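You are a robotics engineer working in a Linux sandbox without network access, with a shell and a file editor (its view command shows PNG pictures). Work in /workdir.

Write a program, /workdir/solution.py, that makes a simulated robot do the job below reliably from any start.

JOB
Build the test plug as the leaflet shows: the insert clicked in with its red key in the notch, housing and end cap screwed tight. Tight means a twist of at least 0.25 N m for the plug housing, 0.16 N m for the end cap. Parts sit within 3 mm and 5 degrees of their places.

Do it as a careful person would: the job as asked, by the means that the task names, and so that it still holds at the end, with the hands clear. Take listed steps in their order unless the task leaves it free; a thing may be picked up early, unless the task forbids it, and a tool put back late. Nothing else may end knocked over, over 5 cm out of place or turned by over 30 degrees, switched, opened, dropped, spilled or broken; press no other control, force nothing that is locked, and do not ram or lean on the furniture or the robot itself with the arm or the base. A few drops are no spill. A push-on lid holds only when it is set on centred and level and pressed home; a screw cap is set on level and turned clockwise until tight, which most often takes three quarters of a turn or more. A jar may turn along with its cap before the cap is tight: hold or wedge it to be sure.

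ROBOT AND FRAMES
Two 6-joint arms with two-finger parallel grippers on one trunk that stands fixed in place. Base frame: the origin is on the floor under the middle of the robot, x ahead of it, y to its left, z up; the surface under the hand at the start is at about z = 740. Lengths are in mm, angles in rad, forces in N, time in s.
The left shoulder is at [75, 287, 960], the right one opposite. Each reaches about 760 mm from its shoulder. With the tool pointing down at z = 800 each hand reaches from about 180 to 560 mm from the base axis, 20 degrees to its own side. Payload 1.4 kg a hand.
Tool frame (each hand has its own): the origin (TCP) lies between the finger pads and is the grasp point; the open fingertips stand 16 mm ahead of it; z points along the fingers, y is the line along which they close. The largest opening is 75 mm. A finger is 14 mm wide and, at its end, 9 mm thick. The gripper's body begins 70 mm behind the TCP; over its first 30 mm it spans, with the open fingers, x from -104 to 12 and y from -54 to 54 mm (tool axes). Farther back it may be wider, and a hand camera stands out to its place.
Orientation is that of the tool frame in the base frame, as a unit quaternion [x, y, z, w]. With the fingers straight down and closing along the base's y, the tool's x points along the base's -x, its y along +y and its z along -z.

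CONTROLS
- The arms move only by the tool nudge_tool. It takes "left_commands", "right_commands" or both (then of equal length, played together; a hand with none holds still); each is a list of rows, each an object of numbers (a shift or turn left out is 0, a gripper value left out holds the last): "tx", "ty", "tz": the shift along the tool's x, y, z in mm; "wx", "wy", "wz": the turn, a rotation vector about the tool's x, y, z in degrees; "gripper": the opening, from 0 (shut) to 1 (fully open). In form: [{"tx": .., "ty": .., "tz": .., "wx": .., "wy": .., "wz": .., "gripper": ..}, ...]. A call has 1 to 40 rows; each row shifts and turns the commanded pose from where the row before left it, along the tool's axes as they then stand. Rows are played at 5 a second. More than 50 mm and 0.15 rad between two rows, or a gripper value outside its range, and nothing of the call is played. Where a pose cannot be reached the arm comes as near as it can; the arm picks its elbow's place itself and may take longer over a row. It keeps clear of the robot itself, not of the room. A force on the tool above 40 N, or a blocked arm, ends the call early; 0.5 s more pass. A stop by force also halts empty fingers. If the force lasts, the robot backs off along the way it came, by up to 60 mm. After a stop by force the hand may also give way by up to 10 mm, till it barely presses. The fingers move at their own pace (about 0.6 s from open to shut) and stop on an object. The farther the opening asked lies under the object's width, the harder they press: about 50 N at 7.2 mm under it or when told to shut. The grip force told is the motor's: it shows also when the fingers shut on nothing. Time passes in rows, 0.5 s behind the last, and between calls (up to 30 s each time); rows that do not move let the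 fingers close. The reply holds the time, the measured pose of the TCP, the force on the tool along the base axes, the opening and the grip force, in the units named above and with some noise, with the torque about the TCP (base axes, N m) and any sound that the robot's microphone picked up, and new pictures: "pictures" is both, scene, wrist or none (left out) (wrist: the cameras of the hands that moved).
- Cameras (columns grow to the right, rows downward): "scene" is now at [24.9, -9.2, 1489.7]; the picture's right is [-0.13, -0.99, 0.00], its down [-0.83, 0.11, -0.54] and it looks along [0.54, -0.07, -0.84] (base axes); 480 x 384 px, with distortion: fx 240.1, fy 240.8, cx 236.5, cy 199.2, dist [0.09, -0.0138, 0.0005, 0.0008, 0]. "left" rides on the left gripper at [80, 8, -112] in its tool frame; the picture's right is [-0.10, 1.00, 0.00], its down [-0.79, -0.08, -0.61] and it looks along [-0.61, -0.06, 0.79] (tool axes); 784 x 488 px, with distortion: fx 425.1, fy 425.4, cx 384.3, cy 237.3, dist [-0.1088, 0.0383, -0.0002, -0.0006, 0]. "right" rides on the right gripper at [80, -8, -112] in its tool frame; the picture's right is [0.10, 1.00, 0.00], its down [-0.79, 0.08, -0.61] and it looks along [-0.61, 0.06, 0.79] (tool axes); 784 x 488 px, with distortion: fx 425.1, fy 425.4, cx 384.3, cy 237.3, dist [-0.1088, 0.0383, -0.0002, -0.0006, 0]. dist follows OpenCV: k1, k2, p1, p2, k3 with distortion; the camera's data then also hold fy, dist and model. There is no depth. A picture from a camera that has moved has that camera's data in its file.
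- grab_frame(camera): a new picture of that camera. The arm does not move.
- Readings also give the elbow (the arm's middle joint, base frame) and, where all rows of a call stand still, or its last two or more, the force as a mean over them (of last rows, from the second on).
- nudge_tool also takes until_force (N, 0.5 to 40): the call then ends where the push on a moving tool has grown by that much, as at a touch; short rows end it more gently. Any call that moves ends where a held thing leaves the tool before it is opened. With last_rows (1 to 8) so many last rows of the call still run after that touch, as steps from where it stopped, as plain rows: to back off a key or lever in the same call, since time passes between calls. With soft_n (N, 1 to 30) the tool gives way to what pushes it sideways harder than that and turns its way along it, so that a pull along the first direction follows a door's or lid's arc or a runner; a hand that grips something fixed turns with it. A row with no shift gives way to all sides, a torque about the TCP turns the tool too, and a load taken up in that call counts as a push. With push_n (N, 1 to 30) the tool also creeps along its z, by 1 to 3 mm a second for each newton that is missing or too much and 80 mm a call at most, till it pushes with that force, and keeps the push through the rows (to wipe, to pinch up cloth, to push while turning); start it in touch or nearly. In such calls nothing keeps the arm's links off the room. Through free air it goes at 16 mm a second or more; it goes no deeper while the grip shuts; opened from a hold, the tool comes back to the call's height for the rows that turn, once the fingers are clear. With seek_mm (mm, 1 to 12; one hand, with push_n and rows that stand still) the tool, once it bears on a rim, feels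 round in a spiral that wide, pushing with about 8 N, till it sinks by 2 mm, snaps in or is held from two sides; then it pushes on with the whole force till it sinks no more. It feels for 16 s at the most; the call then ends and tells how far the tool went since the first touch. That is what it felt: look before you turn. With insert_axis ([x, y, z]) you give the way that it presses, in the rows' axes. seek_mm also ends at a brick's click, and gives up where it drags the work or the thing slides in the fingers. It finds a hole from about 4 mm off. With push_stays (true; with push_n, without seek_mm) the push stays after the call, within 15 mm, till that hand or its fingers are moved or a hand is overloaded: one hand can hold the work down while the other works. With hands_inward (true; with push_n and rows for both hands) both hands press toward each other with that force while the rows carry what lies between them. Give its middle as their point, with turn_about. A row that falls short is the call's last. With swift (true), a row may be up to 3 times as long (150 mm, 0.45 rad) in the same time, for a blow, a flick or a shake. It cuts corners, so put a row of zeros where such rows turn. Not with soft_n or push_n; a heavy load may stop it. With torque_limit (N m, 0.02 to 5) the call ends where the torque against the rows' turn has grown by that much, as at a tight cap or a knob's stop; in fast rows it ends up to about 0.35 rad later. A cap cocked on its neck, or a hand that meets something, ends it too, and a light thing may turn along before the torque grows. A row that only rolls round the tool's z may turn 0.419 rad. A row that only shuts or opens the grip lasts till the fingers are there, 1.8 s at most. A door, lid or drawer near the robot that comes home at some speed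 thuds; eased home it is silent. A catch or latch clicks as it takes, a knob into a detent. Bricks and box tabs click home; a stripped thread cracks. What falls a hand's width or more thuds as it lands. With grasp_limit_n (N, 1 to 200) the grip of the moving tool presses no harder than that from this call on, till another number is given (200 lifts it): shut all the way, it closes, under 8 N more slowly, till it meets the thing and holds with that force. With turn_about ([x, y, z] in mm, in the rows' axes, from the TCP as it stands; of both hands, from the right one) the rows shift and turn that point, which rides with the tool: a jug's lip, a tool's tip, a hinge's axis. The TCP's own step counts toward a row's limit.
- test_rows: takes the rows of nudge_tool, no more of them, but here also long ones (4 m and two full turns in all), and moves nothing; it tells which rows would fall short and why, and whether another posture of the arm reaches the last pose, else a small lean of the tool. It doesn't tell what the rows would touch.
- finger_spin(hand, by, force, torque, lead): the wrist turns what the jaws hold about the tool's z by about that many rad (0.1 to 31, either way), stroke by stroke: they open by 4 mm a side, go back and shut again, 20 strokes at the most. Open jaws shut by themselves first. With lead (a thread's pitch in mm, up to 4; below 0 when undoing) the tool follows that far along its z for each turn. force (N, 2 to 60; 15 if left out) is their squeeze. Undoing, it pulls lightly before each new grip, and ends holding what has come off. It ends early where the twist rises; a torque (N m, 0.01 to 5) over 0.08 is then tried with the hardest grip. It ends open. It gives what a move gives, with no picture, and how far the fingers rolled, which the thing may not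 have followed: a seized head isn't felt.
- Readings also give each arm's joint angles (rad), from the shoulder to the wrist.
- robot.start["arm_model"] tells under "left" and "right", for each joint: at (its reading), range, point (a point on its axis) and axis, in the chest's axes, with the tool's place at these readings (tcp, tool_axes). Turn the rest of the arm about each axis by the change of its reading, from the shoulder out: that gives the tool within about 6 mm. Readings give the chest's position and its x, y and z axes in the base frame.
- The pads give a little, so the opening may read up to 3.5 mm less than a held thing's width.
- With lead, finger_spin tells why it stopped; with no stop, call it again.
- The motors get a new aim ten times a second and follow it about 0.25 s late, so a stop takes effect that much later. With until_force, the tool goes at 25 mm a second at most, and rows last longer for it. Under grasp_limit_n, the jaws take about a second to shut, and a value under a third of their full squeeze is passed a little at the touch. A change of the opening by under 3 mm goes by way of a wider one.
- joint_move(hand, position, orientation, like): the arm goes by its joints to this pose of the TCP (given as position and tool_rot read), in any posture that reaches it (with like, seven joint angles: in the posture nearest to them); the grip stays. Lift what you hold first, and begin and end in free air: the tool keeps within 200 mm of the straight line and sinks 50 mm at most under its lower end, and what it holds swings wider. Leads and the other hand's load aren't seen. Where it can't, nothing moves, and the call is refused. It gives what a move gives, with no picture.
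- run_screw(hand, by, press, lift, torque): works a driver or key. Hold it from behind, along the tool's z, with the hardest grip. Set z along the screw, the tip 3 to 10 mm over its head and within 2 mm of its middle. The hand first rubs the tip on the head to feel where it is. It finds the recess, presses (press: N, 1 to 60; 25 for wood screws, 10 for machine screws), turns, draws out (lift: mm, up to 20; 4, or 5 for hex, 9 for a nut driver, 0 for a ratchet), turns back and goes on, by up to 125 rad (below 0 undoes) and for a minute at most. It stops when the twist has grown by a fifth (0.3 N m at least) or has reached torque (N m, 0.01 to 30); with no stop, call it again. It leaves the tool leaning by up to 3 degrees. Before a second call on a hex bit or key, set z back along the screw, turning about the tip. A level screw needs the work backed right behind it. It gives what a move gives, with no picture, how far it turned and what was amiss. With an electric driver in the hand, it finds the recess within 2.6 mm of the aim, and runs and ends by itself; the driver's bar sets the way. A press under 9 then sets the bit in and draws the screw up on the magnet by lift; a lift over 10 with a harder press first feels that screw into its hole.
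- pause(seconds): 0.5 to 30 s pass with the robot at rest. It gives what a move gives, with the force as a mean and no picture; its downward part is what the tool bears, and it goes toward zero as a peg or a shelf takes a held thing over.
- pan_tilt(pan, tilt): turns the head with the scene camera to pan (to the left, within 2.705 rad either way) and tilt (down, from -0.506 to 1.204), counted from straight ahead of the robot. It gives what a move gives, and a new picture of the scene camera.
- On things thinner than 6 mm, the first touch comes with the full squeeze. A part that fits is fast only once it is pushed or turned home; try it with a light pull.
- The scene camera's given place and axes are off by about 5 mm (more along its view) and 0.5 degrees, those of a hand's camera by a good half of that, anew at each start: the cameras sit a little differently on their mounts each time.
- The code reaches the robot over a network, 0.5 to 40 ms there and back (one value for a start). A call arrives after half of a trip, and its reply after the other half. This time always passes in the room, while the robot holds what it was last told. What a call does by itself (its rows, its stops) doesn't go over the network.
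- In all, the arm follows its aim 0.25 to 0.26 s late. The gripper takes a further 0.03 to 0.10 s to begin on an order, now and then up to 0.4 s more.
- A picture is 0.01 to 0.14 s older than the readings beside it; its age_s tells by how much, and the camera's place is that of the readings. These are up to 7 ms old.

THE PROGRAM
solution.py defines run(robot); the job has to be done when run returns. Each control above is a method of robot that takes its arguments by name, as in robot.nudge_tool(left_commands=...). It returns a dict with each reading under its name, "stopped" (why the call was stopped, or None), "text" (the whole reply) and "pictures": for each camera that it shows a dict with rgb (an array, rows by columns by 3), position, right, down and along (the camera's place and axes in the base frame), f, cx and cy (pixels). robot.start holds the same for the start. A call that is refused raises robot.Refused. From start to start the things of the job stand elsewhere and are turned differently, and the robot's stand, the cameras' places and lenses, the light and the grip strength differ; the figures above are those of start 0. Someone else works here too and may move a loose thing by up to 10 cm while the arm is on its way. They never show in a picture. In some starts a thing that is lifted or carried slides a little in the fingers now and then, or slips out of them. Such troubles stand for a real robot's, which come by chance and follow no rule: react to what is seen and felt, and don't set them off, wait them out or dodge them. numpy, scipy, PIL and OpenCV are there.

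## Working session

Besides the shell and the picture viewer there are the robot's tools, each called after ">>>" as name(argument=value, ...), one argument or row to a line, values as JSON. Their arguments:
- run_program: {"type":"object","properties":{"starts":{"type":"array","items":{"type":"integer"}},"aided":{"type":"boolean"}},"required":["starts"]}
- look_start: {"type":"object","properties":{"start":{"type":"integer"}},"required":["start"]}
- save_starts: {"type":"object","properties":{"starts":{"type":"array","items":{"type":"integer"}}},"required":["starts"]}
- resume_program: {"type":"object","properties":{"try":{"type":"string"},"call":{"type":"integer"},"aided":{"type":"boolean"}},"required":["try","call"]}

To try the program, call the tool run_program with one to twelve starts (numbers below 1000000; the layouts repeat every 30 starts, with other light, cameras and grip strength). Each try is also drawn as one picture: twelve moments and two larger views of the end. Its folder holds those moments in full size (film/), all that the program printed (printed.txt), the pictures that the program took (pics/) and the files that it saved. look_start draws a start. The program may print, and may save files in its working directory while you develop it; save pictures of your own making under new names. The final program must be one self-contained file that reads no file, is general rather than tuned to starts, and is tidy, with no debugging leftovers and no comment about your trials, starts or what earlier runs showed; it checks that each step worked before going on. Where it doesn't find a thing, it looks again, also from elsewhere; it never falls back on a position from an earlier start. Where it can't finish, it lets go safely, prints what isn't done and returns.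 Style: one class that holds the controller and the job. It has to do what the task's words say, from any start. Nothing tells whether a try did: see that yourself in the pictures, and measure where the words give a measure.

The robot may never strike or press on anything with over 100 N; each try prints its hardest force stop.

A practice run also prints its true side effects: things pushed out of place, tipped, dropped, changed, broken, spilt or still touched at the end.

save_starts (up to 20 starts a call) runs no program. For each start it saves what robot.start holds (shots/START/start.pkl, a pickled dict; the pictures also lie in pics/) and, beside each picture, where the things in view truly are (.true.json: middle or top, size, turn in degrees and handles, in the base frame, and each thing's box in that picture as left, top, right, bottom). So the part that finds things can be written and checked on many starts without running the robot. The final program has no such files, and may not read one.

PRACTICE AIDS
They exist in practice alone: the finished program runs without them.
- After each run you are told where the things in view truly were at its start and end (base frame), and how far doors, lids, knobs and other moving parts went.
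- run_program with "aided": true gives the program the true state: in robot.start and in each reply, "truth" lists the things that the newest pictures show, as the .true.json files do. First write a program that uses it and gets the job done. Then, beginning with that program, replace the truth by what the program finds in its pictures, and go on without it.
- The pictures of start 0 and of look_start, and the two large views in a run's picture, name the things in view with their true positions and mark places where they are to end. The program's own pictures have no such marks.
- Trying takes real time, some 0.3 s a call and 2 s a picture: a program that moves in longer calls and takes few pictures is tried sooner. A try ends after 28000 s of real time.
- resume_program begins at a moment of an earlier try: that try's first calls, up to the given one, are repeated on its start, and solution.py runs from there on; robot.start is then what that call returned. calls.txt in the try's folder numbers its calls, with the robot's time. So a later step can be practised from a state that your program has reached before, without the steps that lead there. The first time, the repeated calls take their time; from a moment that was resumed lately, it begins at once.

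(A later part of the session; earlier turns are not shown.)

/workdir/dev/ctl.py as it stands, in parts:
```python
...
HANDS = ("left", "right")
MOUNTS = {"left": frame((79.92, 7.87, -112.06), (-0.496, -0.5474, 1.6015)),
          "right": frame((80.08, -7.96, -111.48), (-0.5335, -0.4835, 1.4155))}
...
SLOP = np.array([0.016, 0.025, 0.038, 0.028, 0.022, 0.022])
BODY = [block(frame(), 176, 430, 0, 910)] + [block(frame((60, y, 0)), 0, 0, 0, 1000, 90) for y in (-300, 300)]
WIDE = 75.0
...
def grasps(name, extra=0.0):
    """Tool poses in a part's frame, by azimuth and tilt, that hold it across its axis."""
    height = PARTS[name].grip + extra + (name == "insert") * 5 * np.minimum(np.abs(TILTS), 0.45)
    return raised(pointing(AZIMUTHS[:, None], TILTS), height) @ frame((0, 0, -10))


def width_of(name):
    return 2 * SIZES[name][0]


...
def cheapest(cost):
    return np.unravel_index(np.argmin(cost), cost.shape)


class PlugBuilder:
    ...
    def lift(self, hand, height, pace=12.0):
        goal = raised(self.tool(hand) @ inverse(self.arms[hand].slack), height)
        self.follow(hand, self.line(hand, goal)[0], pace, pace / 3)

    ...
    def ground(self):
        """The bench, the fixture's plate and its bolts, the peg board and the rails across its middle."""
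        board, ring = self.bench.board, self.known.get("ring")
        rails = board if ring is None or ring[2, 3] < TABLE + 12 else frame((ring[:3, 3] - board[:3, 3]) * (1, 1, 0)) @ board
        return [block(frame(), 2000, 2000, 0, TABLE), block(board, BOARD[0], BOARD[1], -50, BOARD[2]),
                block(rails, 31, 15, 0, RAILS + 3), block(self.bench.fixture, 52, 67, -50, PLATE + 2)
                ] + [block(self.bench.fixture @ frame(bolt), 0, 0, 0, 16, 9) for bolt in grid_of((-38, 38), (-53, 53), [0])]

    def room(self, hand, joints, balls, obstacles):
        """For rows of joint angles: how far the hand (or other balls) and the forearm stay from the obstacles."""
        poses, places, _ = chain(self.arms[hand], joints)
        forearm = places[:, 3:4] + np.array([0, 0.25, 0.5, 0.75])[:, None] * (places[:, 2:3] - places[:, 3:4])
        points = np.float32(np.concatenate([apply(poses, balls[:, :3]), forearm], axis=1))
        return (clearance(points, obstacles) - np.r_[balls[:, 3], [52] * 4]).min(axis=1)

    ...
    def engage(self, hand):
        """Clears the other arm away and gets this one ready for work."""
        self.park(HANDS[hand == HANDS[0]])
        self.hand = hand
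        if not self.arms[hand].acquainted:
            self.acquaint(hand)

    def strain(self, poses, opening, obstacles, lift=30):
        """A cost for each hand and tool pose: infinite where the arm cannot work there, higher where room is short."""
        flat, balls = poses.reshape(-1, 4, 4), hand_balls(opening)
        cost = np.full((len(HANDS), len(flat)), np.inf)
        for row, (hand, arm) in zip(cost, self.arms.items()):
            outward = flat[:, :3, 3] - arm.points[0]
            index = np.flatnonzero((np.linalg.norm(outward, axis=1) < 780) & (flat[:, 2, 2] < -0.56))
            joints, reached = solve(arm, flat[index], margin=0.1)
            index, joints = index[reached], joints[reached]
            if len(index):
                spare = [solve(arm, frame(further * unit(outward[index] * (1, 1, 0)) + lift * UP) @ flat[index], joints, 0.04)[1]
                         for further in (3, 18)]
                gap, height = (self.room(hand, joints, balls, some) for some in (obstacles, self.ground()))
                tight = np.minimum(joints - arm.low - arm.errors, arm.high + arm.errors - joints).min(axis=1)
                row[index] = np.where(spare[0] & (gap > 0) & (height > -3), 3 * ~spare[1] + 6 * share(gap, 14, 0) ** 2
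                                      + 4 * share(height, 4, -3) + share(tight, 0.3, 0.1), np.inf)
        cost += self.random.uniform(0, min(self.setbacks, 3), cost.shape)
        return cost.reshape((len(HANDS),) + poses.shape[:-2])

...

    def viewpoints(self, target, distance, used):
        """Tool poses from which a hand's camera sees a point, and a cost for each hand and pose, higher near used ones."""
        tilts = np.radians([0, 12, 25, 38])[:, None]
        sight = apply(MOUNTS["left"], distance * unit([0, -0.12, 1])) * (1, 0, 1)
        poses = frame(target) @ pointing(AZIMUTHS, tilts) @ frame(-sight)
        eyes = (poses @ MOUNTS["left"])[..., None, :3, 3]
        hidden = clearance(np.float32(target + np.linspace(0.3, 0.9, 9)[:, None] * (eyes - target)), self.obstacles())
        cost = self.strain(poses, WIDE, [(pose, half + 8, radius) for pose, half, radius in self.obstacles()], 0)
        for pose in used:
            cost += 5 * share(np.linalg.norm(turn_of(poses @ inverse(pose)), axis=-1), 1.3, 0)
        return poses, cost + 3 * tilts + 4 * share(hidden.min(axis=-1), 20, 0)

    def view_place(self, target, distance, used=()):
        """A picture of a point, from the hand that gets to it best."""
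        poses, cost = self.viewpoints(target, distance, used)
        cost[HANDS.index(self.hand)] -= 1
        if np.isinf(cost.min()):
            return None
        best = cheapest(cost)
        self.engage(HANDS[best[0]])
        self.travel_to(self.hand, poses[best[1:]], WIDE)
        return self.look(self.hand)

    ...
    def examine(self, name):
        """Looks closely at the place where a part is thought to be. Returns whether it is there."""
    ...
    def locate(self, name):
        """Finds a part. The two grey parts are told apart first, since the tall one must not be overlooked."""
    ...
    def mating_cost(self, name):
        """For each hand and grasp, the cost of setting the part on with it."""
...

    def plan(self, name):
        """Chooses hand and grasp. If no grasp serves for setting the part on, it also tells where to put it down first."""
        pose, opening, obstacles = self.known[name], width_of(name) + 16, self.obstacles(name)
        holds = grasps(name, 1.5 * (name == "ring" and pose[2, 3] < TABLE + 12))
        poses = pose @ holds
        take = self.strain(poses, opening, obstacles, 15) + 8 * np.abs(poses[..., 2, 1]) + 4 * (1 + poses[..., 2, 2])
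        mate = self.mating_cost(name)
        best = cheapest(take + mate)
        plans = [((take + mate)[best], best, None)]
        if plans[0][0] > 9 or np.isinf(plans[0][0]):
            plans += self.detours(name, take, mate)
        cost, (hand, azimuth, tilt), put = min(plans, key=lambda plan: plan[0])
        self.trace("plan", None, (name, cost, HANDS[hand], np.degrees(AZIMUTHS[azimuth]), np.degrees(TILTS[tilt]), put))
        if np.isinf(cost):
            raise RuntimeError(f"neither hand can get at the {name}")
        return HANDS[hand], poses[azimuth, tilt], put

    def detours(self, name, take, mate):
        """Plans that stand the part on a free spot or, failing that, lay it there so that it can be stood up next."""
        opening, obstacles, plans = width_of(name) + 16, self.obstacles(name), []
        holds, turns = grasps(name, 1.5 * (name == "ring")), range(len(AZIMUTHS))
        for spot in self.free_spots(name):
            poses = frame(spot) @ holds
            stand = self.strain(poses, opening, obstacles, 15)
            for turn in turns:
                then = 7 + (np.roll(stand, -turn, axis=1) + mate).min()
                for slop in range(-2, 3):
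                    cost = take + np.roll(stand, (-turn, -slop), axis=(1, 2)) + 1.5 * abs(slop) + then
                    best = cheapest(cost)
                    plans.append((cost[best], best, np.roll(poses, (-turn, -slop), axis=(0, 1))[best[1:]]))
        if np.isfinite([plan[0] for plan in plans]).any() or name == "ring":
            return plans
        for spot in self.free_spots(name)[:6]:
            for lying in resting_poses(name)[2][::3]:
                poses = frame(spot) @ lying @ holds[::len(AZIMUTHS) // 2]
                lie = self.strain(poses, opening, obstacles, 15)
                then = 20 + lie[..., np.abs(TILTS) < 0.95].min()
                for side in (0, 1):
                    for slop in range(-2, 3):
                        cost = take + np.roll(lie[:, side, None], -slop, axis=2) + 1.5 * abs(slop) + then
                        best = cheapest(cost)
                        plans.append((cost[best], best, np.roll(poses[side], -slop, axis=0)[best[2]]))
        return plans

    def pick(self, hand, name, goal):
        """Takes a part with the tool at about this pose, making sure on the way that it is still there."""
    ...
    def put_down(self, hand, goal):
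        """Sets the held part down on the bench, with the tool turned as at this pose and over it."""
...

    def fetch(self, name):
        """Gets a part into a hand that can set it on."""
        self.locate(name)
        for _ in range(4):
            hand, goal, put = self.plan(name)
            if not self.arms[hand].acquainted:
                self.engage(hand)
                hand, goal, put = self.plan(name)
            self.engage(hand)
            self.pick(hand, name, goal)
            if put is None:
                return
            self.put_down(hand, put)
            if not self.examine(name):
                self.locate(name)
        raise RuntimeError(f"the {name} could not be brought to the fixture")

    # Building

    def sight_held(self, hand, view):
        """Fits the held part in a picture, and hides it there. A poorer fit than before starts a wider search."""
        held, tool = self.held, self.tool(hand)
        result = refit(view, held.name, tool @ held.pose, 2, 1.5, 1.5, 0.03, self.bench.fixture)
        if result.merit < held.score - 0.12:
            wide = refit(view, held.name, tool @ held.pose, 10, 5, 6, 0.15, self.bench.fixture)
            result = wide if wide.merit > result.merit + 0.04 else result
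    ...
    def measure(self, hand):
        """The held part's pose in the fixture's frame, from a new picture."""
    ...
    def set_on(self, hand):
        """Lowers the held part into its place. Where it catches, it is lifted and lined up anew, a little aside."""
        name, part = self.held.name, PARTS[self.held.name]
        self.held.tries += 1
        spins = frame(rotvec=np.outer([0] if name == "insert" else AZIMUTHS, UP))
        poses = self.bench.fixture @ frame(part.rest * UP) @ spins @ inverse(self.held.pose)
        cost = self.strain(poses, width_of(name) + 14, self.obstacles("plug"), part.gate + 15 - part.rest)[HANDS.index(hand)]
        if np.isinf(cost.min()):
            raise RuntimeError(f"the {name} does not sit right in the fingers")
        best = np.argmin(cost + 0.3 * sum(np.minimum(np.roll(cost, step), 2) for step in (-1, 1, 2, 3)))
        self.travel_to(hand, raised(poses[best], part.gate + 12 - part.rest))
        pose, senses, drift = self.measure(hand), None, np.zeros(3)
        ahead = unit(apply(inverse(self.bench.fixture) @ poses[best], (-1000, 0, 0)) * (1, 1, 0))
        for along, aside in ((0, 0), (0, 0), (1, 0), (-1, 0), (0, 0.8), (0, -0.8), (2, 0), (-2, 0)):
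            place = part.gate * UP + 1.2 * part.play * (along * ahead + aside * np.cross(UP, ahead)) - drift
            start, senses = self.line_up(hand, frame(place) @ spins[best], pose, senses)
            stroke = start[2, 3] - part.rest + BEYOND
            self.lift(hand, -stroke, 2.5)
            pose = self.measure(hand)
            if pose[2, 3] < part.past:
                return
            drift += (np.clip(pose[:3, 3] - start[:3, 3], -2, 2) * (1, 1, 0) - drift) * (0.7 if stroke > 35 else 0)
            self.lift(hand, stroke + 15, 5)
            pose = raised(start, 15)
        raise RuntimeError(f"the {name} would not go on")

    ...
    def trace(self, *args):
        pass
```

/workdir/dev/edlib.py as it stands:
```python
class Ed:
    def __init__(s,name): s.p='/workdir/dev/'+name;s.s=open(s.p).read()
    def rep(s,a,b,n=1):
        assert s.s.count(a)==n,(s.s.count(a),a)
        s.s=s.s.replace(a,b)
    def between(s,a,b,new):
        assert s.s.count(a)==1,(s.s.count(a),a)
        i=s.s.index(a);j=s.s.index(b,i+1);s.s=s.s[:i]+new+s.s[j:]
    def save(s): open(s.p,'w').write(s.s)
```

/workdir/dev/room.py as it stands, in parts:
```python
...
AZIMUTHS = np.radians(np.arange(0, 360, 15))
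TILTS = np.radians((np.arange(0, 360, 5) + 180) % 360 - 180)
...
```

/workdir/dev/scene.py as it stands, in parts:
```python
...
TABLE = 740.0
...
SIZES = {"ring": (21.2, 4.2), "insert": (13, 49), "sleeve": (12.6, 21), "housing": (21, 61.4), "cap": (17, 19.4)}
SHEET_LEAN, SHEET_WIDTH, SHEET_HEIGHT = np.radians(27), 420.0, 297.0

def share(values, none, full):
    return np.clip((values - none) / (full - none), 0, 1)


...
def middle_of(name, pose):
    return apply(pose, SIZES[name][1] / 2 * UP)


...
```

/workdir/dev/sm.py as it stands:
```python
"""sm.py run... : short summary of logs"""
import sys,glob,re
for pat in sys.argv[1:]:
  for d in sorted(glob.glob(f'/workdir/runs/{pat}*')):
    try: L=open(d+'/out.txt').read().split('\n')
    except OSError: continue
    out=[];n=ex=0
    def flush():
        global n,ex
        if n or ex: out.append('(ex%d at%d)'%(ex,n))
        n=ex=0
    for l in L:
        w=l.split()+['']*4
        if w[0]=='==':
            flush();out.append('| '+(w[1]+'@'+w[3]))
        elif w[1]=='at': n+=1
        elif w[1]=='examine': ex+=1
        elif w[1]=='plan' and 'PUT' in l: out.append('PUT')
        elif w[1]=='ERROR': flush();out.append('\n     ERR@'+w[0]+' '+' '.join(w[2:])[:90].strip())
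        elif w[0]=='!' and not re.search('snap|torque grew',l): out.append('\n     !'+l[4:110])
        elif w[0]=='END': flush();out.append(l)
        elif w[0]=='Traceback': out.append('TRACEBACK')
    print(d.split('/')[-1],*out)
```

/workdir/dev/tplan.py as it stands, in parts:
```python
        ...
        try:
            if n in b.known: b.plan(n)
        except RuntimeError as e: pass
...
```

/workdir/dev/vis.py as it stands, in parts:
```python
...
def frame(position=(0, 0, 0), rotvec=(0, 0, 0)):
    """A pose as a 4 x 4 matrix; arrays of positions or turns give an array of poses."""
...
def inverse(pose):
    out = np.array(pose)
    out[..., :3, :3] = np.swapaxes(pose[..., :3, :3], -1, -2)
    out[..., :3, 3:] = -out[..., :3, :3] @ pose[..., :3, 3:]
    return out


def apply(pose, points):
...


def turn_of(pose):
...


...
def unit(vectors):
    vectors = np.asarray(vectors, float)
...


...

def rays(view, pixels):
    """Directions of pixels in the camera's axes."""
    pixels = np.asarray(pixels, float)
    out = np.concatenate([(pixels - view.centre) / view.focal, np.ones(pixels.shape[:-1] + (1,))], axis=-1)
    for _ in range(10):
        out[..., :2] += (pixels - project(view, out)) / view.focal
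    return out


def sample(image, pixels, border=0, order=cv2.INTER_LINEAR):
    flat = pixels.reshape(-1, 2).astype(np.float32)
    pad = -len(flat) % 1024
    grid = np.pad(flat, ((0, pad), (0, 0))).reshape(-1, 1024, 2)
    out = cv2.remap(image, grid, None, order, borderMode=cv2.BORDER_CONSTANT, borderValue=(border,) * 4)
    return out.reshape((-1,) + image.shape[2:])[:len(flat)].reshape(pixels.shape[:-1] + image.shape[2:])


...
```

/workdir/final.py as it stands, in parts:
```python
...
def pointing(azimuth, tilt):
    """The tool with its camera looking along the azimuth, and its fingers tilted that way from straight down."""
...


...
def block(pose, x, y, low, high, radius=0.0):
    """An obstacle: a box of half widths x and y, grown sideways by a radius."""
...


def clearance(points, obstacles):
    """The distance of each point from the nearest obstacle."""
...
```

View /workdir/view/a.png

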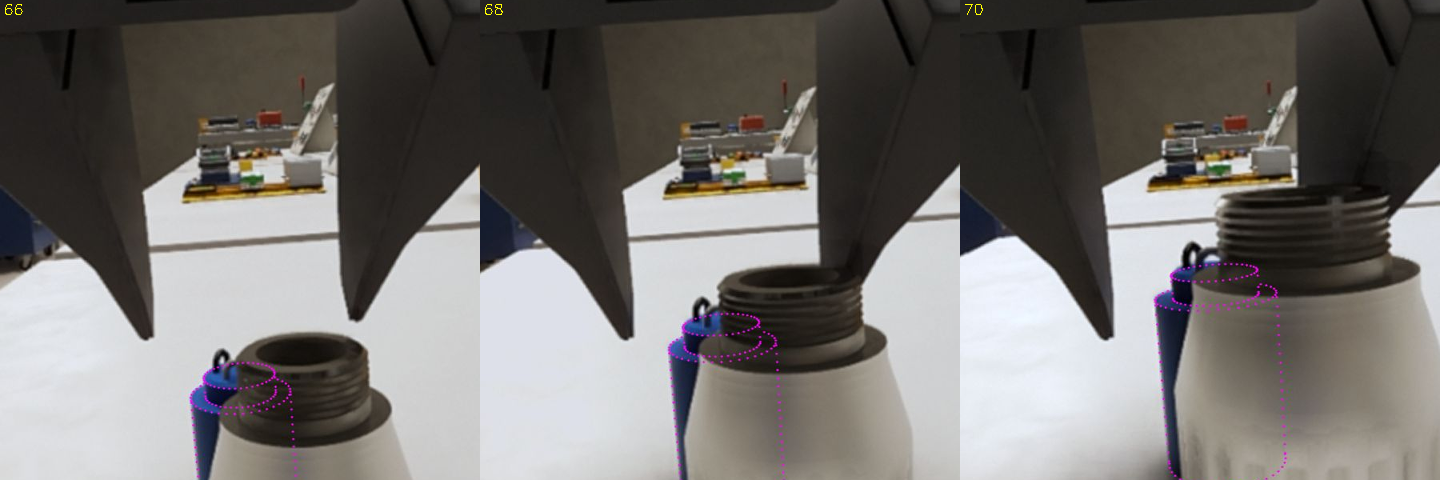

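```bash
cd /workdir; cat > dev/e2.py <<'EOF'
from edlib import *
e=Ed('ctl.py')
e.rep("BODY = [block(frame(), 176, 430, 0, 910)]","BODY = [block(frame(), 182, 430, 0, 910)]")
e.rep('''                gap, height = (self.room(hand, joints, balls, some) for some in (obstacles, self.ground()))
''','''                gap, height, body = (self.room(hand, joints, balls, some) for some in (obstacles, self.ground(), BODY))
                gap = np.minimum(gap, body - 10)
''')
e.between("    def viewpoints(self, target, distance, used):","    def view_place(",'''    def blindness(self, poses, target, without=None):
        """A cost for each tool pose, higher where something stands between the hand's camera and a point."""
        eyes = (poses @ MOUNTS["left"])[..., None, :3, 3]
        points = np.float32(target + np.linspace(0.3, 0.9, 9)[:, None] * (eyes - target))
        return 4 * share(clearance(points, self.obstacles(without)).min(axis=-1), 15, 0)

    def viewpoints(self, target, distance, used):
        """Tool poses from which a hand's camera sees a point, and a cost for each hand and pose, higher near used ones."""
        tilts = np.radians([0, 12, 25, 38])[:, None]
        sight = apply(MOUNTS["left"], distance * unit([0, -0.12, 1])) * (1, 0, 1)
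        poses = frame(target) @ pointing(AZIMUTHS, tilts) @ frame(-sight)
        cost = self.strain(poses, WIDE, [(pose, half + 8, radius) for pose, half, radius in self.obstacles()], 0)
        for pose in used:
            cost += 5 * share(np.linalg.norm(turn_of(poses @ inverse(pose)), axis=-1), 1.3, 0)
        return poses, cost + 3 * tilts + self.blindness(poses, target)

''')
e.between("    def plan(self, name):","    def detours(",'''    def plan(self, name, aside):
        """The hand, the grasp and, if the part is to go aside or needs another grasp, where to put it down. Or None."""
        pose, opening, obstacles = self.known[name], width_of(name) + 16, self.obstacles(name)
        poses = pose @ grasps(name, 1.5 * (name == "ring" and pose[2, 3] < TABLE + 12))
        take = self.strain(poses, opening, obstacles, 15) + self.blindness(poses, middle_of(name, pose), name)
        take += 8 * np.abs(poses[..., 2, 1]) + 4 * (1 + poses[..., 2, 2])
        mate = self.mating_cost(name)
        best = cheapest(take + mate)
        plans = [(np.inf if aside else (take + mate)[best], best, None)]
        if plans[0][0] > 9 and np.isfinite(take).any():
            plans += self.detours(name, take, mate)
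        cost, (hand, azimuth, tilt), put = min(plans, key=lambda plan: plan[0])
        self.trace("plan", None, (name, cost, HANDS[hand], np.degrees(AZIMUTHS[azimuth]), np.degrees(TILTS[tilt]), put))
        return (HANDS[hand], poses[azimuth, tilt], put) if np.isfinite(cost) else None

''')
e.between("    def fetch(self, name):","    # Building",'''    def take(self, name, aside=False):
        """Picks a part up, and puts it down elsewhere if that is the plan. Returns whether a hand could get at it."""
        plan = self.plan(name, aside)
        if plan and not self.arms[plan[0]].acquainted:
            self.engage(plan[0])
            plan = self.plan(name, aside)
        if plan:
            hand, goal, put = plan
            self.engage(hand)
            self.pick(hand, name, goal)
            if put is not None:
                self.put_down(hand, put)
        return bool(plan)

    def make_room(self, name, within):
        """Sets aside the nearest other part within a distance of this one. Returns whether it did."""
        gaps = {other: np.linalg.norm(middle_of(other, pose) - middle_of(name, self.known[name])) for other, pose in self.loose.items()}
        return any(other != name and gaps[other] < within and self.examine(other) and self.take(other, aside=True)
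                   for other in sorted(gaps, key=gaps.get))

    def fetch(self, name):
        """Gets a part into a hand that can set it on."""
        self.locate(name)
        if self.setbacks > 2:
            self.make_room(name, 70)
        for _ in range(5):
            if not (self.take(name) or self.make_room(name, 150)):
                raise RuntimeError(f"neither hand can get at the {name}")
            if self.held:
                return
            if not self.examine(name):
                self.locate(name)
        raise RuntimeError(f"the {name} could not be brought to the fixture")

''')
e.rep('''            if pose[2, 3] < part.past:
''','''            if pose[2, 3] > part.past and np.hypot(*pose[:2, 3]) < 2 * part.play:
                stroke += 8
                self.lift(hand, -8, 2.5)
                pose = self.measure(hand)
            if pose[2, 3] < part.past:
''')
e.rep("(0.7 if stroke > 35 else 0)",'0.7 * (name == "housing")')
e.save()
e=Ed('tplan.py');e.rep("b.plan(n)","b.plan(n,False)");e.save()
e=Ed('vis.py');e.between("def rays(view, pixels):","def sample(","");e.save()
e=Ed('scene.py');e.rep("SHEET_LEAN, SHEET_WIDTH, SHEET_HEIGHT = np.radians(27), 420.0, 297.0","SHEET_LEAN = np.radians(27)");e.save()
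EOF
python3 dev/e2.py; (python3 dev/tplan.py $(seq 0 14) > /tmp/a.txt & python3 dev/tplan.py $(seq 15 29) > /tmp/b.txt; wait); cat /tmp/a.txt /tmp/b.txt
```

```text
0 r 9 r t30 | i 7 l t30 | s 1 l t-5 | h 2 l t-15 | (l t2 n14) | c 7 r t30 | (l t4 n11) 7s
1 r -0 r t0 | i 0 l t0 | s 3 r t-15 | h 0 r t0 | (l t0 n16) | c 0 r t0 | (l t0 n16) 6s
2 r -0 l t0 | i 8 r t50 PUT | s 11 r t30 | h -0 l t0 | (l t0 n15) | c -0 l t0 | (l t0 n15) 19s
3 r -0 r t0 | i 2 r t0 | s 0 l t0 | h 1 l t0 | (l t0 n15) | c 0 r t0 | (l t0 n15) 7s
4 r -0 r t0 | i 1 r t5 | s 8 r t-30 PUT | h -0 l t0 | (l t0 n16) | c 1 r t-10 | (l t0 n16) 12s
5 r 0 r t0 | i 3 r t25 | s 2 r t20 | h -0 r t0 | (r t0 n16) | c 0 r t0 | (r t0 n16) 7s
6 r 0 r t0 | i 8 l t30 PUT | s -0 r t0 | h 0 l t0 | (l t0 n16) | c 0 r t0 | (l t1 n15) 13s
7 r 2 r t20 | i 2 r t20 | s 8 l t50 PUT | h -0 l t0 | (l t0 n16) | c 2 r t-10 | (l t0 n16) 10s
8 r 1 r t-5 | i 13 r t-60 PUT | s 2 r t-15 | h 2 r t-10 | (l t0 n16) | c 1 l t-5 | (l t0 n16) 9s
9 r 0 r t0 | i 9 r t55 PUT | s -0 r t0 | h 8 r t45 PUT | (r t0 n16) | c 2 r t0 | (r t0 n16) 15s
10 r 0 r t0 | i 0 l t0 | s 0 l t0 | h 0 r t0 | (l t0 n16) | c 7 l t30 | (l t0 n16) 6s
11 r 2 l t15 | i 4 r t30 | s 7 r t30 | h 0 l t0 | (l t0 n15) | c 0 l t0 | (l t0 n15) 7s
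12 r 0 r t0 | i 4 l t20 | s 2 r t15 | h -0 r t0 | (r t0 n15) | c 0 r t0 | (r t0 n15) 7s
13 r -0 r t0 | i 2 r t0 | s 1 r t-5 | h 9 r t55 PUT | (r t0 n15) | c -0 r t0 | (r t0 n15) 11s
14 r 4 l t30 | i 8 l t40 PUT | s 4 r t30 | h -0 l t0 | (l t0 n16) | c 4 l t30 | (l t0 n16) 10s
15 r 0 r t0 | i 3 l t25 | s 7 r t30 | h 0 l t0 | (l t0 n15) | c 0 r t0 | (l t0 n15) 6s
16 r -0 r t0 | i 5 r t-10 | s -0 r t0 | h 0 l t0 | (l t1 n16) | c 0 r t0 | (l t1 n16) 6s
17 r 0 r t0 | i 2 r t15 | s 2 r t20 | h 0 r t0 | (r t0 n15) | c 12 r t55 PUT | (r t0 n15) 13s
18 r 4 l t25 | i 0 l t0 | s 0 l t0 | h 3 l t25 | (l t0 n16) | c 7 r t30 | (l t0 n16) 7s
19 r 4 l t30 | i 0 l t0 | s 3 l t25 | h 2 l t-10 | (l t0 n15) | c -0 l t0 | (l t0 n15) 7s
20 r 2 r t-10 | i 8 l t35 PUT | s 2 l t-10 | h -0 l t0 | (l t0 n16) | c 1 l t-10 | (l t0 n16) 11s
21 r 2 r t15 | i 1 r t0 | s -0 r t0 | h 0 r t0 | (r t0 n16) | c -0 r t0 | (r t0 n16) 7s
22 r -0 l t0 | i 23 l t115 PUT | s -0 l t0 | h 8 r t40 PUT | (l t1 n16) | c 6 l t-15 | (l t1 n16) 24s
23 r 0 r t0 | i 3 r t25 | s 0 r t0 | h 0 r t0 | (r t0 n16) | c 3 r t25 | (r t0 n16) 5s
24 r 2 r t20 | i 3 l t20 | s 4 l t30 | h 0 l t0 | (l t0 n15) | c 0 l t0 | (l t0 n15) 5s
25 r -0 r t0 | i 0 r t0 | s -0 r t0 | h 0 r t0 | (r t0 n16) | c 8 r t-35 PUT | (r t0 n16) 11s
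26 r 0 r t0 | i 0 r t0 | s 9 l t50 PUT | h 3 l t25 | (l t1 n16) | c 0 l t0 | (l t1 n16) 11s
27 r 0 r t0 | i 3 l t25 | s 0 l t0 | h -0 r t0 | (l t0 n16) | c 5 r t20 | (l t0 n16) 6s
28 r 7 r t30 | i 2 r t20 | s 2 r t-10 | h 0 l t0 | (l t1 n15) | c 9 r t50 PUT | (l t1 n15) 12s
29 r 2 r t20 | i -0 l t0 | s 2 l t15 | h 8 l t50 PUT | (l t0 n15) | c 6 l t-15 | (l t0 n15) 11s
```

>>> run_program(
  starts=[97,99,100,101,102,103,104,105,106,108,109,110],
  aided=true,
)

```text
start 97: the program ran to its end; ended at 900 s after 325 calls; force stops 0; side effects: none; picture: runs/045_start97/film.png
truly, at the start (base frame, mm): sealing ring middle [523.0, -28.0, 757.0], turned -135.0 degrees; spacer sleeve middle [720.0, 178.0, 751.0], turned 145.0 degrees; contact insert middle [562.0, -95.0, 765.0], turned -128.0 degrees; plug housing middle [397.0, -46.0, 771.0], turned -176.0 degrees; end cap middle [508.0, -142.0, 750.0], turned -37.0 degrees; terminal block middle [322.0, -614.0, 753.0], turned -140.0 degrees; bench bin middle [354.0, -651.0, 782.0], turned -135.0 degrees; terminal block middle [385.0, -687.0, 753.0], turned -130.0 degrees; peg board middle [523.0, -28.0, 747.0], turned -135.0 degrees
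truly, at the end (base frame, mm): sealing ring middle [424.0, 70.0, 804.0], turned 104.0 degrees; plug housing middle [424.0, 71.0, 837.0], turned -6.0 degrees; end cap middle [424.0, 71.0, 866.0], turned 125.0 degrees; terminal block middle [322.0, -614.0, 753.0], turned -140.0 degrees; bench bin middle [354.0, -651.0, 782.0], turned -135.0 degrees; terminal block middle [385.0, -687.0, 753.0], turned -130.0 degrees

start 99: the program ran to its end; ended at 695 s after 262 calls; force stops 0; side effects: none; picture: runs/045_start99/film.png
truly, at the start (base frame, mm): sealing ring middle [523.0, -281.0, 757.0], turned -140.0 degrees; spacer sleeve middle [498.0, -334.0, 757.0], turned 106.0 degrees; contact insert middle [364.0, -414.0, 752.0], turned -57.0 degrees; plug housing middle [682.0, -106.0, 771.0], turned -63.0 degrees; end cap middle [449.0, -213.0, 750.0], turned 124.0 degrees; peg board middle [523.0, -281.0, 747.0], turned -140.0 degrees; leaflet middle [641.0, -422.0, 873.0], turned -136.0 degrees
truly, at the end (base frame, mm): sealing ring middle [425.0, -141.0, 804.0], turned 106.0 degrees; spacer sleeve middle [425.0, -141.0, 841.0], turned -14.0 degrees; contact insert middle [423.0, -140.0, 817.0], turned -136.0 degrees; plug housing middle [424.0, -141.0, 837.0], turned 124.0 degrees; end cap middle [424.0, -141.0, 866.0], turned -77.0 degrees

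start 100: the program ran to its end; ended at 736 s after 261 calls; force stops 0; side effects: none; picture: runs/045_start100/film.png
truly, at the start (base frame, mm): sealing ring middle [501.0, -66.0, 757.0], turned -132.0 degrees; spacer sleeve middle [291.0, -120.0, 751.0], turned 32.0 degrees; contact insert middle [514.0, 121.0, 765.0], turned -12.0 degrees; plug housing middle [475.0, -168.0, 775.0], turned -143.0 degrees; end cap middle [627.0, 91.0, 750.0], turned 4.0 degrees; peg board middle [501.0, -66.0, 747.0], turned -132.0 degrees; leaflet middle [662.0, -178.0, 873.0], turned -133.0 degrees
truly, at the end (base frame, mm): sealing ring middle [389.0, 35.0, 804.0], turned 63.0 degrees; plug housing middle [389.0, 35.0, 837.0], turned -124.0 degrees; end cap middle [389.0, 35.0, 866.0], turned -58.0 degrees; terminal block middle [287.0, -650.0, 753.0], turned -140.0 degrees; bench bin middle [318.0, -686.0, 782.0], turned -135.0 degrees; terminal block middle [350.0, -722.0, 753.0], turned -130.0 degrees

start 101: the program ran to its end; ended at 1112 s after 391 calls; force stops 0; side effects: none; picture: runs/045_start101/film.png
truly, at the start (base frame, mm): sealing ring middle [492.0, -7.0, 757.0], turned -139.0 degrees; spacer sleeve middle [602.0, -33.0, 751.0], turned -54.0 degrees; contact insert middle [552.0, -90.0, 765.0], turned -128.0 degrees; plug housing middle [398.0, -44.0, 777.0], turned -33.0 degrees; end cap middle [353.0, -96.0, 755.0], turned 29.0 degrees; peg board middle [492.0, -7.0, 747.0], turned -139.0 degrees
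truly, at the end (base frame, mm): sealing ring middle [460.0, 106.0, 804.0], turned 115.0 degrees; plug housing middle [460.0, 106.0, 837.0], turned 8.0 degrees; end cap middle [460.0, 106.0, 866.0], turned -91.0 degrees; terminal block middle [357.0, -579.0, 753.0], turned -140.0 degrees; bench bin middle [389.0, -615.0, 782.0], turned -135.0 degrees; terminal block middle [421.0, -651.0, 753.0], turned -130.0 degrees

start 102: the program ran to its end; ended at 663 s after 237 calls; force stops 0; side effects: none; picture: runs/045_start102/film.png
truly, at the start (base frame, mm): sealing ring middle [529.0, -191.0, 757.0], turned -130.0 degrees; spacer sleeve middle [534.0, -59.0, 751.0], turned 179.0 degrees; contact insert middle [522.0, 34.0, 765.0], turned 95.0 degrees; plug housing middle [416.0, -275.0, 777.0], turned -53.0 degrees; end cap middle [412.0, -176.0, 750.0], turned 33.0 degrees; peg board middle [529.0, -191.0, 747.0], turned -130.0 degrees; leaflet middle [687.0, -316.0, 873.0], turned -126.0 degrees
truly, at the end (base frame, mm): sealing ring middle [424.0, -71.0, 804.0], turned 6.0 degrees; contact insert middle [423.0, -70.0, 817.0], turned -134.0 degrees; plug housing middle [424.0, -71.0, 837.0], turned 178.0 degrees; end cap middle [424.0, -71.0, 866.0], turned 29.0 degrees; bench bin middle [354.0, -792.0, 782.0], turned -135.0 degrees

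start 103: the program ran to its end; ended at 710 s after 262 calls; force stops 0; side effects: none; picture: runs/045_start103/film.png
truly, at the start (base frame, mm): sealing ring middle [500.0, -178.0, 757.0], turned -135.0 degrees; spacer sleeve middle [450.0, -152.0, 751.0], turned 159.0 degrees; contact insert middle [340.0, -57.0, 765.0], turned -40.0 degrees; plug housing middle [685.0, -8.0, 771.0], turned -138.0 degrees; end cap middle [360.0, -278.0, 754.0], turned -54.0 degrees; peg board middle [500.0, -178.0, 747.0], turned -135.0 degrees; leaflet middle [550.0, -402.0, 873.0], turned -140.0 degrees
truly, at the end (base frame, mm): sealing ring middle [389.0, -106.0, 804.0], turned 13.0 degrees; plug housing middle [389.0, -106.0, 837.0], turned 30.0 degrees; end cap middle [389.0, -106.0, 866.0], turned -72.0 degrees; terminal block middle [287.0, -791.0, 753.0], turned -140.0 degrees; leaflet middle [550.0, -402.0, 873.0], turned -140.0 degrees; bench bin middle [318.0, -827.0, 782.0], turned -135.0 degrees

start 104: the program ran to its end; ended at 791 s after 287 calls; force stops 0; side effects: none; picture: runs/045_start104/film.png
truly, at the start (base frame, mm): sealing ring middle [577.0, -3.0, 757.0], turned -141.0 degrees; spacer sleeve middle [439.0, -196.0, 751.0], turned -140.0 degrees; contact insert middle [691.0, 222.0, 765.0], turned -64.0 degrees; plug housing middle [501.0, 229.0, 771.0], turned 150.0 degrees; end cap middle [624.0, 154.0, 750.0], turned -98.0 degrees; peg board middle [577.0, -3.0, 747.0], turned -141.0 degrees
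truly, at the end (base frame, mm): sealing ring middle [460.0, 106.0, 804.0], turned -141.0 degrees; plug housing middle [460.0, 106.0, 837.0], turned 124.0 degrees; end cap middle [460.0, 106.0, 866.0], turned -41.0 degrees; terminal block middle [357.0, -579.0, 753.0], turned -140.0 degrees; bench bin middle [389.0, -615.0, 782.0], turned -135.0 degrees; terminal block middle [421.0, -651.0, 753.0], turned -130.0 degrees

start 105: the program ran to its end; ended at 790 s after 295 calls; force stops 0; side effects: none; picture: runs/045_start105/film.png
truly, at the start (base frame, mm): sealing ring middle [423.0, -123.0, 757.0], turned -136.0 degrees; spacer sleeve middle [602.0, -20.0, 751.0], turned -177.0 degrees; contact insert middle [569.0, 36.0, 765.0], turned 167.0 degrees; plug housing middle [471.0, 87.0, 771.0], turned -2.0 degrees; end cap middle [350.0, -256.0, 754.0], turned -154.0 degrees; terminal block middle [251.0, -685.0, 753.0], turned -140.0 degrees; bench bin middle [283.0, -721.0, 782.0], turned -135.0 degrees; terminal block middle [315.0, -757.0, 753.0], turned -130.0 degrees; leaflet middle [557.0, -263.0, 873.0], turned -137.0 degrees
truly, at the end (base frame, mm): sealing ring middle [354.0, 1.0, 804.0], turned 2.0 degrees; spacer sleeve middle [355.0, 1.0, 841.0], turned 42.0 degrees; plug housing middle [354.0, 0.0, 837.0], turned 117.0 degrees; end cap middle [354.0, 0.0, 866.0], turned 25.0 degrees; terminal block middle [251.0, -685.0, 753.0], turned -140.0 degrees; bench bin middle [283.0, -721.0, 782.0], turned -135.0 degrees; terminal block middle [315.0, -757.0, 753.0], turned -130.0 degrees

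start 106: the program ran to its end; ended at 718 s after 257 calls; force stops 0; side effects: none; picture: runs/045_start106/film.png
truly, at the start (base frame, mm): sealing ring middle [453.0, -170.0, 757.0], turned -135.0 degrees; spacer sleeve middle [300.0, -189.0, 751.0], turned 95.0 degrees; contact insert middle [518.0, 23.0, 765.0], turned 47.0 degrees; plug housing middle [406.0, 29.0, 771.0], turned -68.0 degrees; end cap middle [344.0, -239.0, 756.0], turned 58.0 degrees; peg board middle [453.0, -170.0, 747.0], turned -135.0 degrees; leaflet middle [558.0, -375.0, 873.0], turned -119.0 degrees
truly, at the end (base frame, mm): sealing ring middle [353.0, -71.0, 804.0], turned -1.0 degrees; spacer sleeve middle [353.0, -70.0, 841.0], turned -130.0 degrees; plug housing middle [354.0, -71.0, 837.0], turned -33.0 degrees; end cap middle [354.0, -71.0, 866.0], turned -166.0 degrees; terminal block middle [251.0, -756.0, 753.0], turned -140.0 degrees; bench bin middle [283.0, -792.0, 782.0], turned -135.0 degrees; leaflet middle [558.0, -375.0, 873.0], turned -119.0 degrees

start 108: the program ran to its end; ended at 658 s after 240 calls; force stops 0; side effects: none; picture: runs/045_start108/film.png
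truly, at the start (base frame, mm): sealing ring middle [559.0, 7.0, 757.0], turned -135.0 degrees; spacer sleeve middle [556.0, 151.0, 751.0], turned -24.0 degrees; contact insert middle [466.0, 206.0, 765.0], turned -31.0 degrees; plug housing middle [376.0, -173.0, 771.0], turned 147.0 degrees; end cap middle [494.0, -170.0, 750.0], turned -12.0 degrees; peg board middle [559.0, 7.0, 747.0], turned -135.0 degrees
truly, at the end (base frame, mm): sealing ring middle [460.0, 106.0, 804.0], turned -180.0 degrees; plug housing middle [460.0, 106.0, 837.0], turned 138.0 degrees; end cap middle [460.0, 106.0, 866.0], turned 18.0 degrees; terminal block middle [357.0, -579.0, 753.0], turned -140.0 degrees; bench bin middle [389.0, -615.0, 782.0], turned -135.0 degrees; terminal block middle [421.0, -651.0, 753.0], turned -130.0 degrees

start 109: the program ran to its end; ended at 625 s after 233 calls; force stops 0; side effects: none; picture: runs/045_start109/film.png
truly, at the start (base frame, mm): sealing ring middle [575.0, 9.0, 757.0], turned -128.0 degrees; spacer sleeve middle [592.0, 84.0, 757.0], turned -143.0 degrees; contact insert middle [348.0, 90.0, 765.0], turned -83.0 degrees; plug housing middle [480.0, -37.0, 775.0], turned 27.0 degrees; end cap middle [366.0, -29.0, 750.0], turned 171.0 degrees; leaflet middle [625.0, -261.0, 873.0], turned -145.0 degrees; peg board middle [575.0, 9.0, 747.0], turned -128.0 degrees
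truly, at the end (base frame, mm): sealing ring middle [424.0, 71.0, 804.0], turned -143.0 degrees; plug housing middle [424.0, 71.0, 837.0], turned 15.0 degrees; end cap middle [424.0, 71.0, 866.0], turned 140.0 degrees; terminal block middle [322.0, -614.0, 753.0], turned -140.0 degrees; bench bin middle [354.0, -650.0, 782.0], turned -135.0 degrees; terminal block middle [386.0, -687.0, 753.0], turned -130.0 degrees

start 110: the program ran to its end; ended at 912 s after 278 calls; force stops 0; side effects: none; picture: runs/045_start110/film.png
truly, at the start (base frame, mm): sealing ring middle [507.0, -7.0, 757.0], turned -140.0 degrees; spacer sleeve middle [327.0, -168.0, 751.0], turned 103.0 degrees; contact insert middle [631.0, 64.0, 771.0], turned -162.0 degrees; plug housing middle [323.0, 7.0, 771.0], turned 61.0 degrees; end cap middle [592.0, 191.0, 750.0], turned -64.0 degrees; peg board middle [507.0, -7.0, 747.0], turned -140.0 degrees; leaflet middle [625.0, -199.0, 873.0], turned -132.0 degrees
truly, at the end (base frame, mm): sealing ring middle [430.0, 50.0, 797.0], turned -23.0 degrees; spacer sleeve middle [327.0, -168.0, 751.0], turned 103.0 degrees; contact insert middle [631.0, 64.0, 771.0], turned -162.0 degrees; plug housing middle [323.0, 7.0, 771.0], turned 61.0 degrees; end cap middle [592.0, 191.0, 750.0], turned -64.0 degrees; terminal block middle [322.0, -614.0, 753.0], turned -140.0 degrees; bench bin middle [354.0, -650.0, 782.0], turned -135.0 degrees; terminal block middle [386.0, -687.0, 753.0], turned -130.0 degrees
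Not done: ring, insert, sleeve, housing, cap (the ring was not found).
```

```bash
cd /workdir; python3 dev/sm.py 045 | cut -c1-330; head -60 runs/045_start110/out.txt | cut -c1-150
```

```text
045_start100 | ring@3 (ex3 at5) | insert@45 (ex1 at7) | sleeve@76 (ex1 at6) | housing@104 (ex1 at6) | screw@132 (ex0 at1) | cap@194 (ex1 at7) | screw@226 (ex0 at1) END t 736 real 1059
045_start101 | ring@3 
     ! 28 ['stopped in row 15 (left hand): the held thing left the tool; the commanded pose is now the measured  (ex3 at1) 
     ERR@28 the ring slipped out of the fingers | ring@30 (ex0 at1) 
     ERR@44 the fingers missed the ring | ring@46 (ex0 at1) 
     ERR@54 the ring is no longer where it was seen | ring@56 (ex0 at1) 
     ERR@64 the ring is no longer where it was seen | ring@66 (ex3 at0) 
     ERR@96 the ring was not found | ring@98 (ex6 at0) 
     ERR@144 the ring was not found | ring@146 (ex0 at1) 
     ERR@159 the fingers missed the ring | ring@161 (ex1 at4) | insert@189 (ex1 at8) | sleeve@224 (ex1 at8) | housing@256 (ex1 at6) | screw@283 (ex0 at1) | cap@324 (ex1 at5) | screw@350 (ex0 at1) END t 1112 real 1582
045_start102 | ring@3 (ex3 at5) | insert@37 (ex1 at7) | sleeve@74 (ex1 at8) | housing@105 (ex1 at5) | screw@129 (ex0 at1) | cap@172 (ex1 at5) | screw@197 (ex0 at1) END t 664 real 973
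045_start103 | ring@3 (ex3 at7) | insert@49 (ex1 at10) | sleeve@84 (ex1 at10) | housing@119 PUT (ex2 at6) | screw@161 (ex0 at1) | cap@205 (ex1 at5) | screw@229 (ex0 at1) END t 710 real 1030
045_start104 | ring@3 (ex4 at6) | insert@40 PUT (ex2 at6) | sleeve@82 (ex1 at23) | housing@153 (ex1 at4) | screw@175 (ex0 at1) | cap@217 (ex1 at0) 
     ERR@223 the cap is no longer where it was seen | cap@225 (ex1 at6) | screw@254 (ex0 at1) END t 791 real 1146
045_start105 | ring@3 (ex3 at5) | insert@43 (ex1 at18) | sleeve@102 PUT (ex2 at9) | housing@153 (ex1 at5) | screw@177 (ex0 at1) | cap@222 (ex1 at10) | screw@257 (ex0 at1) END t 790 real 1136
045_start106 | ring@3 (ex3 at4) | insert@41 (ex1 at11) | sleeve@83 (ex1 at9) | housing@116 (ex1 at10) | screw@151 (ex0 at1) | cap@195 (ex1 at7) | screw@224 (ex0 at1) END t 718 real 1024
045_start108 | ring@3 (ex3 at5) | insert@39 (ex1 at8) | sleeve@71 (ex1 at10) | housing@105 (ex1 at6) | screw@133 (ex0 at1) | cap@175 (ex1 at6) | screw@207 (ex0 at1) END t 658 real 966
045_start109 | ring@3 (ex3 at5) | insert@37 (ex1 at7) | sleeve@66 (ex1 at9) | housing@98 (ex1 at6) | screw@124 (ex0 at1) | cap@170 (ex1 at5) | screw@194 (ex0 at1) END t 625 real 938
045_start110 | ring@3 
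     ! 35 ['stopped in row 14 (left hand): the held thing left the tool; the commanded pose is now the measured  (ex3 at1) 
     ERR@35 the ring slipped out of the fingers | ring@37 (ex4 at0) 
     ERR@69 the ring was not found | ring@71 (ex4 at0) 
     ERR@103 the ring was not found | ring@105 (ex3 at0) 
     ERR@135 the ring was not found | ring@137 (ex5 at0) 
     ERR@173 the ring was not found | ring@175 (ex4 at0) 
     ERR@209 the ring was not found | ring@211 (ex5 at0) 
     ERR@245 the ring was not found | ring@247 (ex3 at0) 
     ERR@277 the ring was not found END t 912 real 1153
045_start97 | ring@3 (ex3 at24) 
     ERR@85 the ring slipped out of the fingers | ring@87 (ex1 at4) | insert@119 
     ! 146 ['heard: pop'] (ex1 at7) | sleeve@149 PUT (ex2 at6) | housing@190 (ex1 at5) | screw@218 (ex0 at1) | cap@262 (ex1 at6) | screw@291 (ex0 at1) END t 900 real 1300
045_start99 | ring@3 (ex3 at5) | insert@36 PUT (ex2 at7) | sleeve@87 (ex1 at7) | housing@115 PUT (ex2 at5) | screw@160 (ex0 at1) | cap@203 (ex1 at6) | screw@229 (ex0 at1) END t 695 real 1013
== ring call 3 t 12 setbacks 0
12 examine l h 0.74/1.00 [311.9   4.9 741.1] [-0.1 -0.3]  f0.83/0.99 f0.84/1.00 f0.79/1.00
12 twin l s 0.53/1.00 [301.  -40.2 748.3] [5.5 8.3] 
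14 examine l s 0.73/1.00 [ 316.4 -172.4  743.9] [0.6 0.9] 
14 twin l h 0.46/1.00 [ 313.9 -228.8  765.5] [ 2.8 57.2] 
16 examine l r 0.75/1.00 [499.5  -6.9 754.8] [-0.5  0.4] 
16 plan ring 0.7 right az 285 tilt -5 
23 plan ring 2.3 left az 300 tilt 20 
26 pick ring l r 0.75/1.00 [510.8   9.5 755.3] [ 0. -0.]  f0.82/0.99 f0.81/0.95 f0.84/0.98
28 pick ring l r 0.78/1.00 [510.    8.9 754.8] [ 0.2 -0. ] 
30 pick ring l r 0.75/1.00 [509.7   8.7 755.1] [0.1 0. ] 
34    at [-0.8  2.  96.8] [2.1 4.6]   h0.89/0.82 f0.73/0.66 G [-0.6  0.2 12.1]
   ! 35 ['stopped in row 14 (left hand): the held thing left the tool; the commanded pose is now the measured one']
35 ERROR the ring slipped out of the fingers
== ring call 37 t 129 setbacks 1
39 inspect l r 0.21/1.00 [424.5  85.  814.6] [0.2 0.3]  f0.79/0.79
39 inspect l r 0.35/1.00 [432.3  88.3 805.7] [-7.2  7.6] 
41 inspect l r 0.23/1.00 [424.6  85.6 813.7] [ 0.6 -2.2]  f0.82/0.80
41 inspect l r 0.28/1.00 [429.3  87.8 813. ] [13.4  2. ] 
43 inspect l r 0.23/1.00 [424.6  86.1 814.5] [-0.5 -0.5]  f0.84/0.82
43 inspect l r 0.27/1.00 [424.7  81.  807.1] [13.3  0.4] 
49 examine l r 0.16/1.00 [449.4  96.  746.9] [-11.3 -13.9] 
57 examine l r 0.11/0.82 [ 341.1 -166.9  746.4] [12.7 10.7] 
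61 examine l r 0.16/1.00 [473.9 112.6 746.7] [ 10.6 -12.2] 
69 examine l r 0.19/1.00 [413.6 105.  740.6] [-1.5 -0.1] 
69 ERROR the ring was not found
== ring call 71 t 235 setbacks 2
73 inspect l r 0.17/1.00 [424.2  85.7 814.5] [0.  0.1]  f0.77/0.80
73 inspect l r 0.31/1.00 [430.3  91.2 805.9] [-0.8 -2.9] 
75 inspect l r 0.22/1.00 [424.5  86.1 814.5] [ 0.1 -0. ]  f0.84/0.81
75 inspect l r 0.27/1.00 [421.2  82.4 813. ] [ -5.9 -10.6] 
77 inspect l r 0.20/1.00 [424.6  86.1 812.9] [-0.1  0.4]  f0.84/0.74
77 inspect l r 0.24/1.00 [427.5  85.  812. ] [12.7 -2.1] 
87 examine l r 0.17/1.00 [472.  114.5 747.7] [11.9 -9. ] 
93 examine l r 0.15/1.00 [450.5  97.9 747.9] [-2.3 17.1] 
99 examine l r 0.16/1.00 [438.9  83.2 742.7] [0.  3.4] 
103 examine l r 0.18/1.00 [470.9 112.  747. ] [  1.5 -14.8] 
103 ERROR the ring was not found
== ring call 105 t 348 setbacks 3
107 inspect l r 0.25/1.00 [424.3  86.7 814.2] [-0.5 -0.2]  f0.88/0.69
107 inspect l r 0.31/1.00 [427.7  83.2 805.9] [10.7  5.8] 
109 inspect l r 0.21/1.00 [424.3  86.7 814.7] [0.8 0.8]  f0.85/0.78
109 inspect l r 0.25/1.00 [429.5  86.  814.3] [ -0.7 -11.7] 
111 inspect l r 0.20/1.00 [424.8  85.5 815.5] [-0.   0.1]  f0.91/0.75
111 inspect l r 0.27/1.00 [421.4  85.3 807.1] [-14.7   1. ] 
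125 examine l r 0.19/1.00 [473.5 112.9 747.4] [-11.   12.8] 
129 examine l r 0.14/1.00 [412.5  24.8 751.2] [12.1 13.2] 
135 examine l r 0.16/1.00 [451.9  81.4 747.2] [ 10.7 -13.7] 
135 ERROR the ring was not found
== ring call 137 t 448 setbacks 4
139 inspect l r 0.24/1.00 [424.6  86.3 814.5] [0.3 0. ]  f0.84/0.81
139 inspect l r 0.27/1.00 [421.1  82.4 812.3] [-7.7 -9.1] 
141 inspect l r 0.20/1.00 [424.1  85.7 814.6] [-0.2  0.3]  f0.78/0.78
141 inspect l r 0.32/1.00 [430.3  91.6 805.4] [-0.2 -2.1] 
143 inspect l r 0.21/1.00 [424.5  86.2 813. ] [ 0.4 -1. ]  f0.79/0.83
143 inspect l r 0.26/1.00 [430.1  87.3 810.7] [17.4  5.6] 
149 examine l r 0.18/1.00 [472.9 113.4 747.8] [12.5 -9.6] 
158 examine r r 0.10/1.00 [ 345.6 -102.   741.3] [-0.1 -0.4] 
162 examine r r 0.26/1.00 [409.5 121.6 748.3] [-12.    7.8] 
167 examine l r 0.13/1.00 [433.  142.  741.1] [1.1 0.5] 
```

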